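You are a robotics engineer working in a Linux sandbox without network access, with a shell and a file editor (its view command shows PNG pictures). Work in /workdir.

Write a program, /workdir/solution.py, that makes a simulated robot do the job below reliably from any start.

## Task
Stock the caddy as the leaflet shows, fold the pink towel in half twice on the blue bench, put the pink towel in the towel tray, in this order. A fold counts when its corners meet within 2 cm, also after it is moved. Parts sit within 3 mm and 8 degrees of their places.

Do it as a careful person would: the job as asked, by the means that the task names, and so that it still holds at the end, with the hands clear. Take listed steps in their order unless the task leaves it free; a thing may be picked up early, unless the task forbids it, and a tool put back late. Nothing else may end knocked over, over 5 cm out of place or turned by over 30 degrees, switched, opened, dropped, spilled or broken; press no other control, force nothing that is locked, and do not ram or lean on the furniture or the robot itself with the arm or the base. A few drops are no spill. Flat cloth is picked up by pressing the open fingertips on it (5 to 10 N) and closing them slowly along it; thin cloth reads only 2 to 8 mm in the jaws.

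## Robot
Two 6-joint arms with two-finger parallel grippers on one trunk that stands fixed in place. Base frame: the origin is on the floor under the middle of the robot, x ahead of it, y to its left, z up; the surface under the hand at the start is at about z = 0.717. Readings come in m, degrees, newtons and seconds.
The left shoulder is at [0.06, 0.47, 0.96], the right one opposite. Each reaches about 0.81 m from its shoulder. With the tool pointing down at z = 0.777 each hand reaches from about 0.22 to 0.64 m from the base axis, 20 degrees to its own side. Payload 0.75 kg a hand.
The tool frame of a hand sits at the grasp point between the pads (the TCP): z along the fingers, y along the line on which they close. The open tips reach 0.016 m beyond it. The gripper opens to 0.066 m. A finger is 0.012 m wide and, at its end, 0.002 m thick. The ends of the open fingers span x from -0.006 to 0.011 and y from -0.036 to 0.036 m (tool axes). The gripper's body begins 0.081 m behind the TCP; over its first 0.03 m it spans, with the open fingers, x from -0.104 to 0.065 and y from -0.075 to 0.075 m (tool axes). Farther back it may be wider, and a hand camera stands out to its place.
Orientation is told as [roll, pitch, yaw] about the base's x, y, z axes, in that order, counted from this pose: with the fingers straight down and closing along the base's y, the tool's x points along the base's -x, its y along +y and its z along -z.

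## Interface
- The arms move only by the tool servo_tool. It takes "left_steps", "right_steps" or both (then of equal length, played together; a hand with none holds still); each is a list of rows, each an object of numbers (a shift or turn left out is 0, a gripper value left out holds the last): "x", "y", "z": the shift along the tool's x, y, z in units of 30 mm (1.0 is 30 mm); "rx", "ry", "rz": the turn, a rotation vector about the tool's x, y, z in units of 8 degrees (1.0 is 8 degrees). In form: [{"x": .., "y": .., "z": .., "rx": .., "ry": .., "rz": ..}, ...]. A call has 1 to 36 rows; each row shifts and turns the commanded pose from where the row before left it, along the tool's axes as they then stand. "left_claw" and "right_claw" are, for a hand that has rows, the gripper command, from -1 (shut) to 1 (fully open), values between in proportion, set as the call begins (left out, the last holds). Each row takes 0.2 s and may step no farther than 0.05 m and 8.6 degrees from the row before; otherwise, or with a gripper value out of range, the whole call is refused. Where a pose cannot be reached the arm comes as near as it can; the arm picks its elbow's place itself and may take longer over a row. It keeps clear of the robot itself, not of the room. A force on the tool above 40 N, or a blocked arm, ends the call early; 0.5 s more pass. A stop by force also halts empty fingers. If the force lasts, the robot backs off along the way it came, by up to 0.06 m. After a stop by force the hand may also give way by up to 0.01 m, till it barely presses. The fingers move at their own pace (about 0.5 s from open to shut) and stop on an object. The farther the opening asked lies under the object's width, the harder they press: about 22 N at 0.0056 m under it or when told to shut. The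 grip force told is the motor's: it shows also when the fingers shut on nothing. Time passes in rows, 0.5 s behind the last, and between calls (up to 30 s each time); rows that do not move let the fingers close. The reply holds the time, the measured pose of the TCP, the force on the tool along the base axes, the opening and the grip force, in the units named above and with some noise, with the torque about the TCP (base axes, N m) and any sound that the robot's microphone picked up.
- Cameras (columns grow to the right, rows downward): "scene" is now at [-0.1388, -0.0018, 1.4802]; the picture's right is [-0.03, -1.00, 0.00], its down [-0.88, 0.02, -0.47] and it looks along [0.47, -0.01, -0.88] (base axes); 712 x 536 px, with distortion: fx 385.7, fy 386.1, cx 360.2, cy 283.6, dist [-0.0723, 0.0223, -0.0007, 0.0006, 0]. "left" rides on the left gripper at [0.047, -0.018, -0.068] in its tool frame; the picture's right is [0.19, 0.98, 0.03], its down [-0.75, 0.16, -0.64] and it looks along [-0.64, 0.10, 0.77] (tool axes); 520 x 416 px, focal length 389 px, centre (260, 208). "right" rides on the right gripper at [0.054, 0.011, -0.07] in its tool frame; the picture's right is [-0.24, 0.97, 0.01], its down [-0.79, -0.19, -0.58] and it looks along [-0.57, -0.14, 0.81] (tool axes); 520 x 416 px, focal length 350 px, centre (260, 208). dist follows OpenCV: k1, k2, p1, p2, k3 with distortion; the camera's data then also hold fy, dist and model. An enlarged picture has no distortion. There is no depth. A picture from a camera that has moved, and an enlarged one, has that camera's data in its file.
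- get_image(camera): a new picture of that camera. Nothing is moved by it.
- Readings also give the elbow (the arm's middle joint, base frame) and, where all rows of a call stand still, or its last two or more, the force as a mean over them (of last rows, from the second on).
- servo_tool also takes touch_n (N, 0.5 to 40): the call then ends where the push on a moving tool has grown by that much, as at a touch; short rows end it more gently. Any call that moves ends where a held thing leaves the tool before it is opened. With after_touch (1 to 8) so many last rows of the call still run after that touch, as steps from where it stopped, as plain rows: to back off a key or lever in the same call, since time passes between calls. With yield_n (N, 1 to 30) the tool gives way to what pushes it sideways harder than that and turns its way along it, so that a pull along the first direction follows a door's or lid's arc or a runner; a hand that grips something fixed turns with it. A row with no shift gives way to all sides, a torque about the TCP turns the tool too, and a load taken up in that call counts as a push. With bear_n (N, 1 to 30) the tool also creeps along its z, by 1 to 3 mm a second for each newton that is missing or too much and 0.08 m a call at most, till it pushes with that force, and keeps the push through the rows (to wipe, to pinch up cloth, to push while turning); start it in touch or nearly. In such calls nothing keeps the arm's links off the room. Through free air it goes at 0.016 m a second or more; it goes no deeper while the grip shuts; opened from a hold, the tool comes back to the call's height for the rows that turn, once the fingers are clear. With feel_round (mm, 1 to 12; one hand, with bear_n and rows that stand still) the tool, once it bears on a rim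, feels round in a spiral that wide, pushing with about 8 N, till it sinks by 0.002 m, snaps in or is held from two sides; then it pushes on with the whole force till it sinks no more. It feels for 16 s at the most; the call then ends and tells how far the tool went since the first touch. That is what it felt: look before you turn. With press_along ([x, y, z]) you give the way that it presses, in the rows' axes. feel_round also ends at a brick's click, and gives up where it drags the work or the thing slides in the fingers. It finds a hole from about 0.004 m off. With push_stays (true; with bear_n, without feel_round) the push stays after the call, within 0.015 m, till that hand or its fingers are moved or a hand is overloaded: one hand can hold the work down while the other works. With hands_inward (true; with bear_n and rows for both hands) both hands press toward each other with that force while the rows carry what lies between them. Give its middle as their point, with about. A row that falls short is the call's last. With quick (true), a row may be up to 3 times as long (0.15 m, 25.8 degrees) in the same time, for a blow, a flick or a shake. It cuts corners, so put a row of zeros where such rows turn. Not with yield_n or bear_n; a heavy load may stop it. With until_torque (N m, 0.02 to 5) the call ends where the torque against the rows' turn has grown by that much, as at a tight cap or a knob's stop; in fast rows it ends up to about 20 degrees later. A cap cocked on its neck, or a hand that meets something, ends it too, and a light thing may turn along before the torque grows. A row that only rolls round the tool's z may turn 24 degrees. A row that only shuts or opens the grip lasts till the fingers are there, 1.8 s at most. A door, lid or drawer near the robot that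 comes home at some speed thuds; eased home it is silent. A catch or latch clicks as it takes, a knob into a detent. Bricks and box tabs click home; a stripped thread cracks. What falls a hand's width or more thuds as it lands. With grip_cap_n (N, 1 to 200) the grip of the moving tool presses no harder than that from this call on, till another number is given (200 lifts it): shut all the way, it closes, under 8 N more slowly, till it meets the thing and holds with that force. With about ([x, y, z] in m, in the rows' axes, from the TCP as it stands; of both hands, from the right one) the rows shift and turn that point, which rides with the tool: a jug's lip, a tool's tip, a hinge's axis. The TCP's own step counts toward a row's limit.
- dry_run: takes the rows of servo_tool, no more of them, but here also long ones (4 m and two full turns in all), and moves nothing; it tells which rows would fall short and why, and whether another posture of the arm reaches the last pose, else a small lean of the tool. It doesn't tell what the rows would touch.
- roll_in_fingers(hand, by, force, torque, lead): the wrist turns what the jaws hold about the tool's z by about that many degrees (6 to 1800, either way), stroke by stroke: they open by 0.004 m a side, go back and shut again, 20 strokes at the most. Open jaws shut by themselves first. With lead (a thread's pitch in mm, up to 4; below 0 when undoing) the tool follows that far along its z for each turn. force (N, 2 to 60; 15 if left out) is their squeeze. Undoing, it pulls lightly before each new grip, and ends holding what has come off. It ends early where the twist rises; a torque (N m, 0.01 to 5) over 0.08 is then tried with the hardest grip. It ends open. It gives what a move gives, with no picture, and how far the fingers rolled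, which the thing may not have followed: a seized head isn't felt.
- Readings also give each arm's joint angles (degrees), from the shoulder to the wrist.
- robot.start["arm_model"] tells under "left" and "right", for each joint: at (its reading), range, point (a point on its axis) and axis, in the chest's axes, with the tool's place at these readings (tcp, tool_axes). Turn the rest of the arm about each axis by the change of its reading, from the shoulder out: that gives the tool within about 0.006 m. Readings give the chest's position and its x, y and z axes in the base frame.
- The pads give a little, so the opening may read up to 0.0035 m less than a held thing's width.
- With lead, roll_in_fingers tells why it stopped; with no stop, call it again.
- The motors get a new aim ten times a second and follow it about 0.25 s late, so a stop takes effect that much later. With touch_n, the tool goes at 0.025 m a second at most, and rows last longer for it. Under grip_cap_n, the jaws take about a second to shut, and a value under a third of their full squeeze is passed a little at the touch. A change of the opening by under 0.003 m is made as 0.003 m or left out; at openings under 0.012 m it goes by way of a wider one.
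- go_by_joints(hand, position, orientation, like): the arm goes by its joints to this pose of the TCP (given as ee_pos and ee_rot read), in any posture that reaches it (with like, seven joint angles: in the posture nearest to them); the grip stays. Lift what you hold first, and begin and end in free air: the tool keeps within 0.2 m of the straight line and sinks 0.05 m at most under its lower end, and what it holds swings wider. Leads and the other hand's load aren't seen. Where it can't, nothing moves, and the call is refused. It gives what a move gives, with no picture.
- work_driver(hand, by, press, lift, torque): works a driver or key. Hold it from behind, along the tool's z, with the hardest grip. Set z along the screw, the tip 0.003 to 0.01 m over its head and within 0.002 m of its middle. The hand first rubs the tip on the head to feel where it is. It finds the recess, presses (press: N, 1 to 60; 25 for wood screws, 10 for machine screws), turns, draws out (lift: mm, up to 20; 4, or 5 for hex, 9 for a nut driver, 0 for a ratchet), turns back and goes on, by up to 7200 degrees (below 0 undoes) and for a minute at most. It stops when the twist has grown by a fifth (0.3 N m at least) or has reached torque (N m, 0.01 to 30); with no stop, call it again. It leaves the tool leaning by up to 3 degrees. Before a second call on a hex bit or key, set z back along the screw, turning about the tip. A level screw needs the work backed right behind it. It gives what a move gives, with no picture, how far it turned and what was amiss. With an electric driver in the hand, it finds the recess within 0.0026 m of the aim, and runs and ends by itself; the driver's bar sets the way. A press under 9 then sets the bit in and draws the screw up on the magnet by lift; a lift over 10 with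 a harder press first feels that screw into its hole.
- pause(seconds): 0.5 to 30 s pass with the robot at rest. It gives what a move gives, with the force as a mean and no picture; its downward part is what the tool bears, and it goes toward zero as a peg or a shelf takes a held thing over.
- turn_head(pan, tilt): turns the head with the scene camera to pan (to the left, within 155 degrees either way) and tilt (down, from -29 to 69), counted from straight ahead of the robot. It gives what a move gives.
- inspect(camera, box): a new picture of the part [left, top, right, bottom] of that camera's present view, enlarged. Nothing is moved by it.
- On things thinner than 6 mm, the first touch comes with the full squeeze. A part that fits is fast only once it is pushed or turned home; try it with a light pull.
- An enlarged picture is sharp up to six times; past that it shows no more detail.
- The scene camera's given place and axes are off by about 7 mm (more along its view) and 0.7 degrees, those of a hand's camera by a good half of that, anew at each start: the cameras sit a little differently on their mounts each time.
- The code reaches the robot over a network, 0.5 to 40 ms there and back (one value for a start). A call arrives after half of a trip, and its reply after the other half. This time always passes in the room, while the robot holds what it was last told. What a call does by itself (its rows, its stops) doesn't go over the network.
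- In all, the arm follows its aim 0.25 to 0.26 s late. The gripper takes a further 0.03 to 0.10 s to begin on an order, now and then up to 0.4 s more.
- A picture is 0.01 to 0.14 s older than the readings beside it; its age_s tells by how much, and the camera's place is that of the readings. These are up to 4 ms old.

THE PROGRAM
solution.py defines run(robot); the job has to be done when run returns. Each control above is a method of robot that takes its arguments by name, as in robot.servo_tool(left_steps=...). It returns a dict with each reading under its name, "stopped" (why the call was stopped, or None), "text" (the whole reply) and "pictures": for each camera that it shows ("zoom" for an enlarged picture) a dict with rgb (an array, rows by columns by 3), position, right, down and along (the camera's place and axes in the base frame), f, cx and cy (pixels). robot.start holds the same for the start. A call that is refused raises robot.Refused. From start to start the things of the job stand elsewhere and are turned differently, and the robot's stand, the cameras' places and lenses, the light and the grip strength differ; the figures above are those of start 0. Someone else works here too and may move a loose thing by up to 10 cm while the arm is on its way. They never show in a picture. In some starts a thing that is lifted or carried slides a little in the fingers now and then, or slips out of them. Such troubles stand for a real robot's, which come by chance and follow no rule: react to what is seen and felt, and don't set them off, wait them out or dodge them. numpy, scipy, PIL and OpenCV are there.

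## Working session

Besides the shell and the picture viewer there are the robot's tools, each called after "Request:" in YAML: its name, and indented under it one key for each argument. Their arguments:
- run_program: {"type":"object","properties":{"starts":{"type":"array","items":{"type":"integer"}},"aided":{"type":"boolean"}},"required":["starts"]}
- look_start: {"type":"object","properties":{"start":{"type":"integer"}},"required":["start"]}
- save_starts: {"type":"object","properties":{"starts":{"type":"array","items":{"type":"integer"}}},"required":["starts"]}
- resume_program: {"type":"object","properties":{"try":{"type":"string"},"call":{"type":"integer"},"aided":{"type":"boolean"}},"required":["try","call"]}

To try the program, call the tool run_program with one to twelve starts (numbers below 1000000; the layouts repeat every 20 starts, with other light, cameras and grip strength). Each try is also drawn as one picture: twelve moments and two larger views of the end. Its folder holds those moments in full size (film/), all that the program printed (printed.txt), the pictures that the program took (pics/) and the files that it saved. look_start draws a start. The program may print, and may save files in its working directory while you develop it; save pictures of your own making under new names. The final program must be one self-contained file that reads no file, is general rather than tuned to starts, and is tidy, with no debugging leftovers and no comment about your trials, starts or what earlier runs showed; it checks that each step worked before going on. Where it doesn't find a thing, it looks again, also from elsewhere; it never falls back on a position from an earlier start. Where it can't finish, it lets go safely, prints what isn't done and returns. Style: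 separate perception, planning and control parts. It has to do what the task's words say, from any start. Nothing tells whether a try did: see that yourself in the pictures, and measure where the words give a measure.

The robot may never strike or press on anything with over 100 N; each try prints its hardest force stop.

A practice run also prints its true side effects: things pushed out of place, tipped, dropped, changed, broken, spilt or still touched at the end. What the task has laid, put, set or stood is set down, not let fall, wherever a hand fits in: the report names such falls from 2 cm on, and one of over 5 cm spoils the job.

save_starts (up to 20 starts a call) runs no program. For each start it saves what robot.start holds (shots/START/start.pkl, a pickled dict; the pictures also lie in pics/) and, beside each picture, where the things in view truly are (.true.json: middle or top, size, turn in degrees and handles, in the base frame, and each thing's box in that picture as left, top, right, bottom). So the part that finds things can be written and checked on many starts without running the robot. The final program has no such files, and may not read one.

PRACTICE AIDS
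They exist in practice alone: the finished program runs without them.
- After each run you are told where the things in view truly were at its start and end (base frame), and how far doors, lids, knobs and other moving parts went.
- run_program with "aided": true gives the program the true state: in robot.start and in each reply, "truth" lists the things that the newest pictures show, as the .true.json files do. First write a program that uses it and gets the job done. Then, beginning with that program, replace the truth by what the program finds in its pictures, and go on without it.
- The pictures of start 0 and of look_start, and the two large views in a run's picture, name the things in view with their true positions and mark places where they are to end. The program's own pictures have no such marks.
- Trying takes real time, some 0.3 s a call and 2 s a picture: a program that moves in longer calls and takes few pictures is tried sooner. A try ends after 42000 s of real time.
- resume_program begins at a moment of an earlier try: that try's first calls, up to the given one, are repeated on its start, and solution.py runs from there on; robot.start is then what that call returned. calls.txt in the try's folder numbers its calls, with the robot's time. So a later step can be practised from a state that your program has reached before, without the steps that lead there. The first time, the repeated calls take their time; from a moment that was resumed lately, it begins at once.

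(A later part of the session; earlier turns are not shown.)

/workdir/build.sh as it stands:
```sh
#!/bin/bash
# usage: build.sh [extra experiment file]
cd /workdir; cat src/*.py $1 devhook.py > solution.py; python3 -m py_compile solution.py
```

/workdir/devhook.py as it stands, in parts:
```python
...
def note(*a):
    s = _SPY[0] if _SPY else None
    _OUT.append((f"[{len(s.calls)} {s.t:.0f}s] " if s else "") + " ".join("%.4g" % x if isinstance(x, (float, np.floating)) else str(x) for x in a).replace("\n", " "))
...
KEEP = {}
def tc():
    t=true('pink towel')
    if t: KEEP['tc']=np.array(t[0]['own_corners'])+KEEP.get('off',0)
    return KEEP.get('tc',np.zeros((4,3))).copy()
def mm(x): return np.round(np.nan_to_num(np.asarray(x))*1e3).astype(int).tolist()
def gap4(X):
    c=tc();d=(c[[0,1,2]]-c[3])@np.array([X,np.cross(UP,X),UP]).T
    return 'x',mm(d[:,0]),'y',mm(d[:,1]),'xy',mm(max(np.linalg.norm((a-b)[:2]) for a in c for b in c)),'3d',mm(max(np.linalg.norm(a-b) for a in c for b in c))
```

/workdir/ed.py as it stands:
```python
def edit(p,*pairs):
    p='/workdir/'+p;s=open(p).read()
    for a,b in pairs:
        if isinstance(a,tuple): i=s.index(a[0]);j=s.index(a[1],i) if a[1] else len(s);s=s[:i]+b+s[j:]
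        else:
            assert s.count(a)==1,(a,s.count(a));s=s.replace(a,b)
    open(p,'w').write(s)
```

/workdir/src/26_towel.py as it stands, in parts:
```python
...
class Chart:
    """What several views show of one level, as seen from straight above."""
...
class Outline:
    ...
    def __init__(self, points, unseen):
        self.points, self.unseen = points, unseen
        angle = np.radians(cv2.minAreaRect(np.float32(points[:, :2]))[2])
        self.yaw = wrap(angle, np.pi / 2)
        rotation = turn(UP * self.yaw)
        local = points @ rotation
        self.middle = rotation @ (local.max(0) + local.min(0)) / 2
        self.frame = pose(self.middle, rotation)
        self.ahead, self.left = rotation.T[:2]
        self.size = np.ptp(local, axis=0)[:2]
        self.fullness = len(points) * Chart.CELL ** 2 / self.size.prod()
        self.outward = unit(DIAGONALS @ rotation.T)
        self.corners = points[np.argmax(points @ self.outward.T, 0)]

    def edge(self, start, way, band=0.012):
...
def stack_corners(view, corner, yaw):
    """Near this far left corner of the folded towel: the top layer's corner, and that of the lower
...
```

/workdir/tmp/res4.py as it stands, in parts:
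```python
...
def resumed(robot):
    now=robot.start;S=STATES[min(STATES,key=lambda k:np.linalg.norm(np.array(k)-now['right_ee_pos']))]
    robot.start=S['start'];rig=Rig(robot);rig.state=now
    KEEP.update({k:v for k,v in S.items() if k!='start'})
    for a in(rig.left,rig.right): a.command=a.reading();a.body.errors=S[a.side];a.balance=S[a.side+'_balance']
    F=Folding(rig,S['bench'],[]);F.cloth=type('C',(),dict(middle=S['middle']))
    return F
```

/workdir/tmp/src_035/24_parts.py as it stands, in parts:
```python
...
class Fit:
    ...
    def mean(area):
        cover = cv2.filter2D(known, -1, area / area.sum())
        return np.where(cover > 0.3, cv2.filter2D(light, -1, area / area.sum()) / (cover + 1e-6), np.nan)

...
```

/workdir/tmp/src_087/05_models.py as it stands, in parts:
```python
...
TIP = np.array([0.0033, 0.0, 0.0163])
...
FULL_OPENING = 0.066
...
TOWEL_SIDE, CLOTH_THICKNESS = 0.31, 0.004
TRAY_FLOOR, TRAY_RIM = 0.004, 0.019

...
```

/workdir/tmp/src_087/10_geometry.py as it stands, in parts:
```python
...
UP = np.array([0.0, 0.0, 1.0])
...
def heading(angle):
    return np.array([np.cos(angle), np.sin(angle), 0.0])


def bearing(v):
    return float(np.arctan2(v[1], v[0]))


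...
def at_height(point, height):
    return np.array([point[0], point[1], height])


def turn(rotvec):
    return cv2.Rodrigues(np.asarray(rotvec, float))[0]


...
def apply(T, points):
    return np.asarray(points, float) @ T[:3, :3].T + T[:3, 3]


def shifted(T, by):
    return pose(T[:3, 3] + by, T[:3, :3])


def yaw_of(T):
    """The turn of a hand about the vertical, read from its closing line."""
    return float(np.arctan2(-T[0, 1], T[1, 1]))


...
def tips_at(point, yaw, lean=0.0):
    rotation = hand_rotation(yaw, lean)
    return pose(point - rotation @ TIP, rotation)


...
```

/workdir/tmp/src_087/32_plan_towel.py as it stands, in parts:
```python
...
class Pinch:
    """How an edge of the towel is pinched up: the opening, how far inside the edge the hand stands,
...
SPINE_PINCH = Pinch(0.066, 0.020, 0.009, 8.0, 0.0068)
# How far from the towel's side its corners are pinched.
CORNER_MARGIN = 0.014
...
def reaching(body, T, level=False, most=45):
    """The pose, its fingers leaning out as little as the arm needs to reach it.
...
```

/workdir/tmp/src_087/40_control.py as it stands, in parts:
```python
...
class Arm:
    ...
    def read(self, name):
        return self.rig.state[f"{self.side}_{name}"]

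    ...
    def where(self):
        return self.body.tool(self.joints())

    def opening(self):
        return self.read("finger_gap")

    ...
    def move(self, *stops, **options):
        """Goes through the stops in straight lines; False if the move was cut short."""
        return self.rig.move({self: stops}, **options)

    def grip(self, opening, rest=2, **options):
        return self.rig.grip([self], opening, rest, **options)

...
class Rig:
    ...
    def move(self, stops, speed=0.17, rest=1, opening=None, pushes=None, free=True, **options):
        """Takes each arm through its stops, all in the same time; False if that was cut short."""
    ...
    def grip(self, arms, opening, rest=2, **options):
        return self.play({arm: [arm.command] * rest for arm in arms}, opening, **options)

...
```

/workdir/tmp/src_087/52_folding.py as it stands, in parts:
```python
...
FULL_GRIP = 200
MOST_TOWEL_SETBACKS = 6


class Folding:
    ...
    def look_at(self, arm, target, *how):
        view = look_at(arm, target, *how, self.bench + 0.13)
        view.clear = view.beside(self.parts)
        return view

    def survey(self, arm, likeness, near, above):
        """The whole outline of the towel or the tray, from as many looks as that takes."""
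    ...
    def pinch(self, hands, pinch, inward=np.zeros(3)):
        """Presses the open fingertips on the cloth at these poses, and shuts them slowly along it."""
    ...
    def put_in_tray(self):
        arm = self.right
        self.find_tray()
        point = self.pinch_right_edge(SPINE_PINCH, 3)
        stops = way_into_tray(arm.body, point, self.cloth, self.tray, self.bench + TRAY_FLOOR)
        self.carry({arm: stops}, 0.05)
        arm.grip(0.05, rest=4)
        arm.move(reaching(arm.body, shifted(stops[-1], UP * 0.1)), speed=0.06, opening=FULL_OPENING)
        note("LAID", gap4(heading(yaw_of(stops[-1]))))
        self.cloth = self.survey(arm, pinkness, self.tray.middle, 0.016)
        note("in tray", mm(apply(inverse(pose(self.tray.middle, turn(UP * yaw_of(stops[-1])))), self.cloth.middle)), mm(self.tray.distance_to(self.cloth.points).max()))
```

```bash
cd /workdir; cat > e.py <<'E'
from ed import edit
edit('src/05_models.py',("TRAY_FLOOR, TRAY_RIM = 0.004, 0.019","TRAY_FLOOR, TRAY_RIM, TOP_LAYER_IN_TRAY = 0.004, 0.019, 0.024"))
edit('src/26_towel.py',("""        self.corners = points[np.argmax(points @ self.outward.T, 0)]
""","""        self.corners = self.farthest(self.outward)

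    def farthest(self, ways):
        return self.points[np.argmax(self.points @ ways.T, 0)]
"""))
edit('src/32_plan_towel.py',("""# How far from the towel's side its""","""TOP_PINCH = Pinch(0.024, 0.008, 0.018, 3.0, 0.001)
# How far from the towel's side its"""))
open('src/32_plan_towel.py','a').write('''def top_layer_shortfall(top, lower, yaw):
    """By how much the top layer's corner misses the others, most of which lie hidden under the lower one."""
    ahead, left = heading(yaw), heading(yaw + np.pi / 2)
    return np.clip((lower - top) @ ahead + 0.004, -0.008, 0.004) * ahead + ((lower - top) @ left - 0.002) * left


''')
edit('src/52_folding.py',("""        self.cloth = self.survey(arm, pinkness, self.tray.middle, 0.016)
""","""        self.cloth = self.survey(arm, pinkness, self.tray.middle, 0.016)
        self.straighten(yaw_of(stops[-1]))
"""))
s=open('src/52_folding.py').read().rstrip('\n')+'''

    def open_corners(self, yaw):
        """The top and the lower corner of the towel that lies this way in the tray; None if they look as one."""
        outward, level = heading(yaw + np.pi / 4), self.bench + TOP_LAYER_IN_TRAY
        view = self.look_at(self.right, self.cloth.farthest(outward), 0.28, np.degrees(yaw), -10, 0)
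        outline = Chart([view], level).outline(pinkness)
        return stack_corners(view, outline.farthest(outward), yaw) if outline else None

    def straighten(self, yaw):
        """Draws out the top layer where it lies in ripples, and so falls short of the other corners."""
        for _ in range(3):
            corners = self.open_corners(yaw)
            note("TOP", gap4(heading(yaw)), corners and (mm((corners[0] - tc()[2]) @ turn(UP * yaw)), mm(top_layer_shortfall(*corners, yaw) @ turn(UP * yaw))[:2]))
            if corners is None or np.linalg.norm(short := top_layer_shortfall(*corners, yaw)) < MOST_SHORTFALL:
                return
            self.draw_out(corners[0], short, yaw)

    def draw_out(self, corner, by, yaw):
        arm, ahead, left = self.right, heading(yaw), heading(yaw + np.pi / 2)
        point = at_height(corner, self.bench + TOP_PINCH.height) - 0.012 * ahead - TOP_PINCH.inset * left
        pull = by + OVERDRAW * left
        end = reaching(arm.body, tips_at(point + pull, yaw), level=True)
        hand = shifted(end, -pull)
        note("T0", KEEP.update(o=at_height(tc()[3], self.bench)), told(arm, yaw))
        self.pinch({arm: hand}, TOP_PINCH, INWARD * left)
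        note("T1", told(arm, yaw))
        arm.move(shifted(end, UP * 0.013), speed=0.03)
        note("T2", told(arm, yaw))
        arm.move(shifted(end, UP * 0.010 + 0.012 * left), speed=0.04, rest=2, opening=TOP_PINCH.opening)
        note("T3", told(arm, yaw))
        arm.move(shifted(end, UP * 0.08 + 0.012 * left), speed=0.05)
        arm.grip(FULL_OPENING)
        note("T4", told(arm, yaw))


'''
s=s.replace("MOST_TOWEL_SETBACKS = 6\n","MOST_TOWEL_SETBACKS = 6\nMOST_SHORTFALL, OVERDRAW, INWARD = 0.008, 0.005, -1\n")
open('src/52_folding.py','w').write(s)
open('devhook.py','a').write('''def told(arm,yaw):
    R=turn(UP*yaw);d=(tc()-KEEP['o'])@R
    return 'tip %s x %s y %s z %s gap %.1f F %.1f'%(mm((apply(arm.where(),TIP)-KEEP['o'])@R),mm(d[:,0]),mm(d[:,1]),mm(d[:,2]),arm.opening()*1e3,arm.read('force')[2])
''')
E
python3 e.py; cat > ex27.py <<'E'
def run(robot):
    F=resumed(robot);b=F.cloth=F.survey(F.right,pinkness,F.cloth.middle,.016)
    yaw=b.yaw+np.pi/2*np.round((bearing(tc().mean(0)-b.middle)-np.pi/4-b.yaw)/(np.pi/2))
    F.straighten(yaw);note('TOP',gap4(heading(yaw)))
E
python3 mkres4.py LAID 074_1005 074_1030 068_1030 067_1012 067_1008 068_1027; ./build.sh "tmp/res4.py ex27.py"; grep -n "def yaw_of" -A4 src/10_geometry.py
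```

```text
074_1005 resume at 142
074_1030 resume at 141
068_1030 resume at 141
067_1012 resume at 141
067_1008 resume at 139
068_1027 resume at 149
64:def yaw_of(T):
65-    """The turn of a hand about the vertical, read from its closing line."""
66-    return float(np.arctan2(-T[0, 1], T[1, 1]))
67-
68-
```

Request:
resume_program:
  try: "068_start1030"
  call: 141
  aided: true

```text
start 1030: the program ran to its end; ended at 271 s after 15 calls; force stops 0; side effects: none; picture: runs/092_start1030/film.png
truly, at the start (base frame, m): mouthwash beaker middle [0.431, 0.282, 0.764], turned -89.0 degrees; polish tub middle [0.447, 0.37, 0.75], turned 130.0 degrees; brushing timer middle [0.362, 0.453, 0.763], turned 148.0 degrees; microbrush tube middle [0.357, 0.41, 0.76], turned -146.0 degrees; mixing pot middle [0.256, 0.431, 0.747], turned 135.0 degrees; mixing pot middle [0.288, 0.29, 0.747], turned 65.0 degrees; varnish bottle middle [0.321, 0.364, 0.758], turned 122.0 degrees; varnish bottle middle [0.281, 0.329, 0.758], turned -166.0 degrees; floss dispenser middle [0.391, 0.444, 0.751], turned -107.0 degrees; pink towel middle [0.462, 0.03, 0.724], its own corners [[0.304, 0.185, 0.724], [0.308, -0.117, 0.726], [0.612, -0.119, 0.724], [0.608, 0.183, 0.724]], 100% lying open; blue bench top [0.587, 0.028, 0.721], turned -89.0 degrees; towel tray top [0.587, -0.275, 0.725], turned -85.0 degrees; hygiene set-up board middle [0.435, 0.36, 0.725], turned -89.0 degrees; hygiene caddy middle [0.548, 0.362, 0.741], turned -89.0 degrees
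truly, at the end (base frame, m): mouthwash beaker middle [0.431, 0.282, 0.764], turned -89.0 degrees; polish tub middle [0.447, 0.37, 0.75], turned 130.0 degrees; brushing timer middle [0.362, 0.453, 0.763], turned 148.0 degrees; microbrush tube middle [0.357, 0.41, 0.76], turned -146.0 degrees; mixing pot middle [0.256, 0.431, 0.747], turned 135.0 degrees; mixing pot middle [0.288, 0.29, 0.747], turned 65.0 degrees; varnish bottle middle [0.321, 0.364, 0.758], turned 122.0 degrees; varnish bottle middle [0.281, 0.329, 0.758], turned -166.0 degrees; floss dispenser middle [0.391, 0.444, 0.751], turned -107.0 degrees; pink towel middle [0.584, -0.276, 0.738], its own corners [[0.643, -0.193, 0.734], [0.644, -0.207, 0.74], [0.651, -0.228, 0.745], [0.639, -0.19, 0.728]], 26% lying open; blue bench top [0.587, 0.028, 0.721], turned -89.0 degrees; towel tray top [0.587, -0.275, 0.725], turned -85.0 degrees; towel tray middle [0.587, -0.275, 0.731], turned -85.0 degrees; hygiene set-up board middle [0.435, 0.36, 0.725], turned -89.0 degrees; hygiene caddy middle [0.548, 0.362, 0.741], turned -89.0 degrees; caddy leaflet middle [0.786, 0.137, 0.858], turned -86.0 degrees
the hand")
<run_path>.Failure: the towel is not in the hand
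```

```bash
cd /workdir && d=$(ls -d runs/*_start1030 | tail -1); echo $d; grep "\] T\|EXC\|press" $d/out.txt | cut -c1-200; ls $d/pics | grep png | tail -4
```

```text
runs/092_start1030
[6 258s] TOP ('x', [4, 2, 5], 'y', [-3, -16, -34], 'xy', 34, '3d', 38) ([-3, -3, 3], [0, 31])
[6 258s] T0 None tip [-132, -12, 193] x [4, 2, 5, 0] y [-3, -16, -34, 0] z [10, 16, 21, 4] gap 65.9 F 0.9
[10 264s] press [(5.1, [0, 0, 0])]
[15 271s] EXC <run_path>.Failure: the towel is not in the hand [('check_hold', 'raise Failure("the towel is not in the h'), ('pinch', 'self.check_hold(hands, pinch.least_gap)'), ('draw_out', 'self.pin
172_right.png
174_right.png
176_right.png
```

```bash
cd /workdir; cat > ex27.py <<'E'
def run(robot):
    global TOP_PINCH,INWARD
    F=resumed(robot);b=F.cloth=F.survey(F.right,pinkness,F.cloth.middle,.016)
    yaw=b.yaw+np.pi/2*np.round((bearing(tc().mean(0)-b.middle)-np.pi/4-b.yaw)/(np.pi/2))
    for o,i,INWARD in((.024,.008,0),(.034,.013,0),(.034,.022,0),(.044,.018,0)):
        TOP_PINCH=Pinch(o,i,.018,3.0,.001);c=F.open_corners(yaw)
        if c is None: break
        s=top_layer_shortfall(*c,yaw);note('TOP',o,i,gap4(heading(yaw)),mm(s@turn(UP*yaw)))
        try: F.draw_out(c[0],s,yaw)
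        except Failure:
            note('T miss',told(F.right,yaw));F.right.move(shifted(F.right.where(),UP*.08),opening=FULL_OPENING)
    F.open_corners(yaw);note('TOP',gap4(heading(yaw)))
E
./build.sh "tmp/res4.py ex27.py"
```

```text
(no output)
```

Request:
resume_program:
  try: "068_start1030"
  call: 141
  aided: true

```text
start 1030: the program ran to its end; ended at 297 s after 35 calls; force stops 0; side effects: none; picture: runs/093_start1030/film.png
truly, at the start (base frame, m): mouthwash beaker middle [0.431, 0.282, 0.764], turned -89.0 degrees; polish tub middle [0.447, 0.37, 0.75], turned 130.0 degrees; brushing timer middle [0.362, 0.453, 0.763], turned 148.0 degrees; microbrush tube middle [0.357, 0.41, 0.76], turned -146.0 degrees; mixing pot middle [0.256, 0.431, 0.747], turned 135.0 degrees; mixing pot middle [0.288, 0.29, 0.747], turned 65.0 degrees; varnish bottle middle [0.321, 0.364, 0.758], turned 122.0 degrees; varnish bottle middle [0.281, 0.329, 0.758], turned -166.0 degrees; floss dispenser middle [0.391, 0.444, 0.751], turned -107.0 degrees; pink towel middle [0.462, 0.03, 0.724], its own corners [[0.304, 0.185, 0.724], [0.308, -0.117, 0.726], [0.612, -0.119, 0.724], [0.608, 0.183, 0.724]], 100% lying open; blue bench top [0.587, 0.028, 0.721], turned -89.0 degrees; towel tray top [0.587, -0.275, 0.725], turned -85.0 degrees; hygiene set-up board middle [0.435, 0.36, 0.725], turned -89.0 degrees; hygiene caddy middle [0.548, 0.362, 0.741], turned -89.0 degrees
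truly, at the end (base frame, m): mouthwash beaker middle [0.431, 0.282, 0.764], turned -89.0 degrees; polish tub middle [0.447, 0.37, 0.75], turned 130.0 degrees; brushing timer middle [0.362, 0.453, 0.763], turned 148.0 degrees; microbrush tube middle [0.357, 0.41, 0.76], turned -146.0 degrees; mixing pot middle [0.256, 0.431, 0.747], turned 135.0 degrees; mixing pot middle [0.288, 0.29, 0.747], turned 65.0 degrees; varnish bottle middle [0.321, 0.364, 0.758], turned 122.0 degrees; varnish bottle middle [0.281, 0.329, 0.758], turned -166.0 degrees; floss dispenser middle [0.391, 0.444, 0.751], turned -107.0 degrees; pink towel middle [0.582, -0.267, 0.738], its own corners [[0.637, -0.184, 0.733], [0.639, -0.198, 0.74], [0.638, -0.186, 0.739], [0.632, -0.182, 0.728]], 25% lying open; blue bench top [0.587, 0.028, 0.721], turned -89.0 degrees; towel tray top [0.587, -0.275, 0.725], turned -85.0 degrees; towel tray middle [0.587, -0.275, 0.731], turned -85.0 degrees; hygiene set-up board middle [0.435, 0.36, 0.725], turned -89.0 degrees; hygiene caddy middle [0.548, 0.362, 0.741], turned -89.0 degrees
```

```bash
cd /workdir && d=$(ls -d runs/*_start1030 | tail -1); echo $d; grep "\] T\|EXC\|press" $d/out.txt | cut -c1-200; ls $d/pics | grep png | tail -5
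```

```text
runs/093_start1030
[6 258s] TOP 0.024 0.008 ('x', [4, 2, 5], 'y', [-3, -16, -34], 'xy', 34, '3d', 38) [-1, 30, 0]
[6 258s] T0 None tip [-135, -11, 191] x [4, 2, 5, 0] y [-3, -16, -34, 0] z [10, 16, 21, 4] gap 65.9 F 0.2
[10 264s] press [(3.9, [0, 1, 0])]
[15 270s] T miss tip [-11, -44, 31] x [1, 0, 3, -4] y [0, -14, -34, 3] z [10, 16, 22, 4] gap 0.0 F -1.2
[18 274s] TOP 0.034 0.013 ('x', [5, 3, 7], 'y', [-3, -17, -36], 'xy', 37, '3d', 41) [-5, 28, 0]
[18 274s] T0 None tip [-131, -14, 185] x [5, 3, 7, 0] y [-3, -17, -36, 0] z [10, 16, 22, 4] gap 65.9 F -2.1
[22 280s] press [(3.8, [-1, -2, -1])]
[27 287s] T1 tip [-5, -48, 32] x [2, 1, 5, -3] y [5, -9, -47, 8] z [10, 16, 28, 4] gap 4.4 F -1.8
[28 289s] T2 tip [-9, -15, 32] x [2, 1, 1, -3] y [5, -9, -14, 8] z [10, 16, 28, 4] gap 4.4 F 1.3
[29 290s] T3 tip [-9, -2, 28] x [2, 2, 2, -3] y [5, -9, 3, 8] z [9, 16, 15, 4] gap 34.4 F 2.0
[31 293s] T4 tip [-8, 0, 101] x [2, 2, 2, -3] y [5, -9, 3, 8] z [9, 16, 15, 4] gap 65.9 F -2.1
[35 297s] TOP ('x', [5, 4, 5], 'y', [-3, -17, -5], 'xy', 17, '3d', 21)
175_right.png
177_right.png
190_right.png
207_right.png
209_right.png
```

```bash
cd /workdir; cat > e.py <<'E'
from ed import edit
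edit('src/32_plan_towel.py',("TOP_PINCH = Pinch(0.024, 0.008, 0.018, 3.0, 0.001)\n","""# Narrow, light pinches, which take a stack's top layer alone; in the order in which they are tried.
TOP_PINCHES = [Pinch(opening, opening / 2 - 0.004, 0.018, 3.0, 0.0) for opening in (0.032, 0.037, 0.042)]
"""))
s=open('src/52_folding.py').read();s=s[:s.index('    def straighten')]+'''    def straighten(self, yaw):
        """Draws out the top layer where it lies in ripples, and so falls short of the other corners."""
        for pinch in TOP_PINCHES:
            corners = self.open_corners(yaw)
            note("TOP", gap4(heading(yaw)), corners and (mm((corners[0] - tc()[2]) @ turn(UP * yaw)), mm(top_layer_shortfall(*corners, yaw) @ turn(UP * yaw))[:2]))
            if corners is None or np.linalg.norm(short := top_layer_shortfall(*corners, yaw)) < MOST_SHORTFALL:
                return
            self.draw_out(pinch, corners[0], short, yaw)

    def draw_out(self, pinch, corner, by, yaw):
        arm, ahead, left = self.right, heading(yaw), heading(yaw + np.pi / 2)
        point = at_height(corner, self.bench + pinch.height) - 0.012 * ahead - pinch.inset * left
        pull = by + OVERDRAW * left
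        end = reaching(arm.body, tips_at(point + pull, yaw), level=True)
        note("T0", KEEP.update(o=at_height(tc()[3], self.bench)), told(arm, yaw))
        self.pinch({arm: shifted(end, -pull)}, pinch)
        note("T1", told(arm, yaw))
        arm.move(shifted(end, UP * 0.013), speed=0.03)
        note("T2", told(arm, yaw))
        arm.move(shifted(end, UP * 0.010 + 0.012 * left), speed=0.04, rest=2, opening=pinch.opening)
        arm.move(shifted(end, UP * 0.08 + 0.012 * left), speed=0.05)
        arm.grip(FULL_OPENING)
        note("T4", told(arm, yaw))


'''
s=s.replace("MOST_SHORTFALL, OVERDRAW, INWARD = 0.008, 0.005, -1","MOST_SHORTFALL, OVERDRAW = 0.007, 0.004")
s=s.replace("        self.straighten(yaw_of(stops[-1]))\n","        self.straighten(yaw_of(stops[-1]))\n        note(\"DONE\", gap4(heading(yaw_of(stops[-1]))))\n")
open('src/52_folding.py','w').write(s)
E
python3 e.py; ./build.sh ex12.py; cat > an62.py <<'E'
# table of the top layer's correction
import sys,re,glob,numpy as np
for d in sorted(sum([glob.glob(f'runs/{r}_start*') for r in sys.argv[1:]],[])):
    o=open(d+'/out.txt').read();s=d[5:9]+d[14:]+' '
    for k,t in re.findall(r'\] (TOP|T1|DONE|FAIL|EXC|!!) (.*)',o):
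        if k in('TOP','DONE'):
            i=t.index(')')+1;g=eval(t[:i]);e=eval(t[i:] or 'None');u='x%d,%d,%d y%d,%d,%d =%d(%d)'%(*g[1],*g[3],g[5],g[7])
            if k=='TOP' or u not in s[-60:]: s+=' | '+u+(' est%s'%e[1] if e else '')
        elif k=='T1': s+=' g'+re.findall(r'gap (\S+)',t)[0]
        else: s+=' '+k+t[:70]
    print(s)
E
```

```text
(no output)
```

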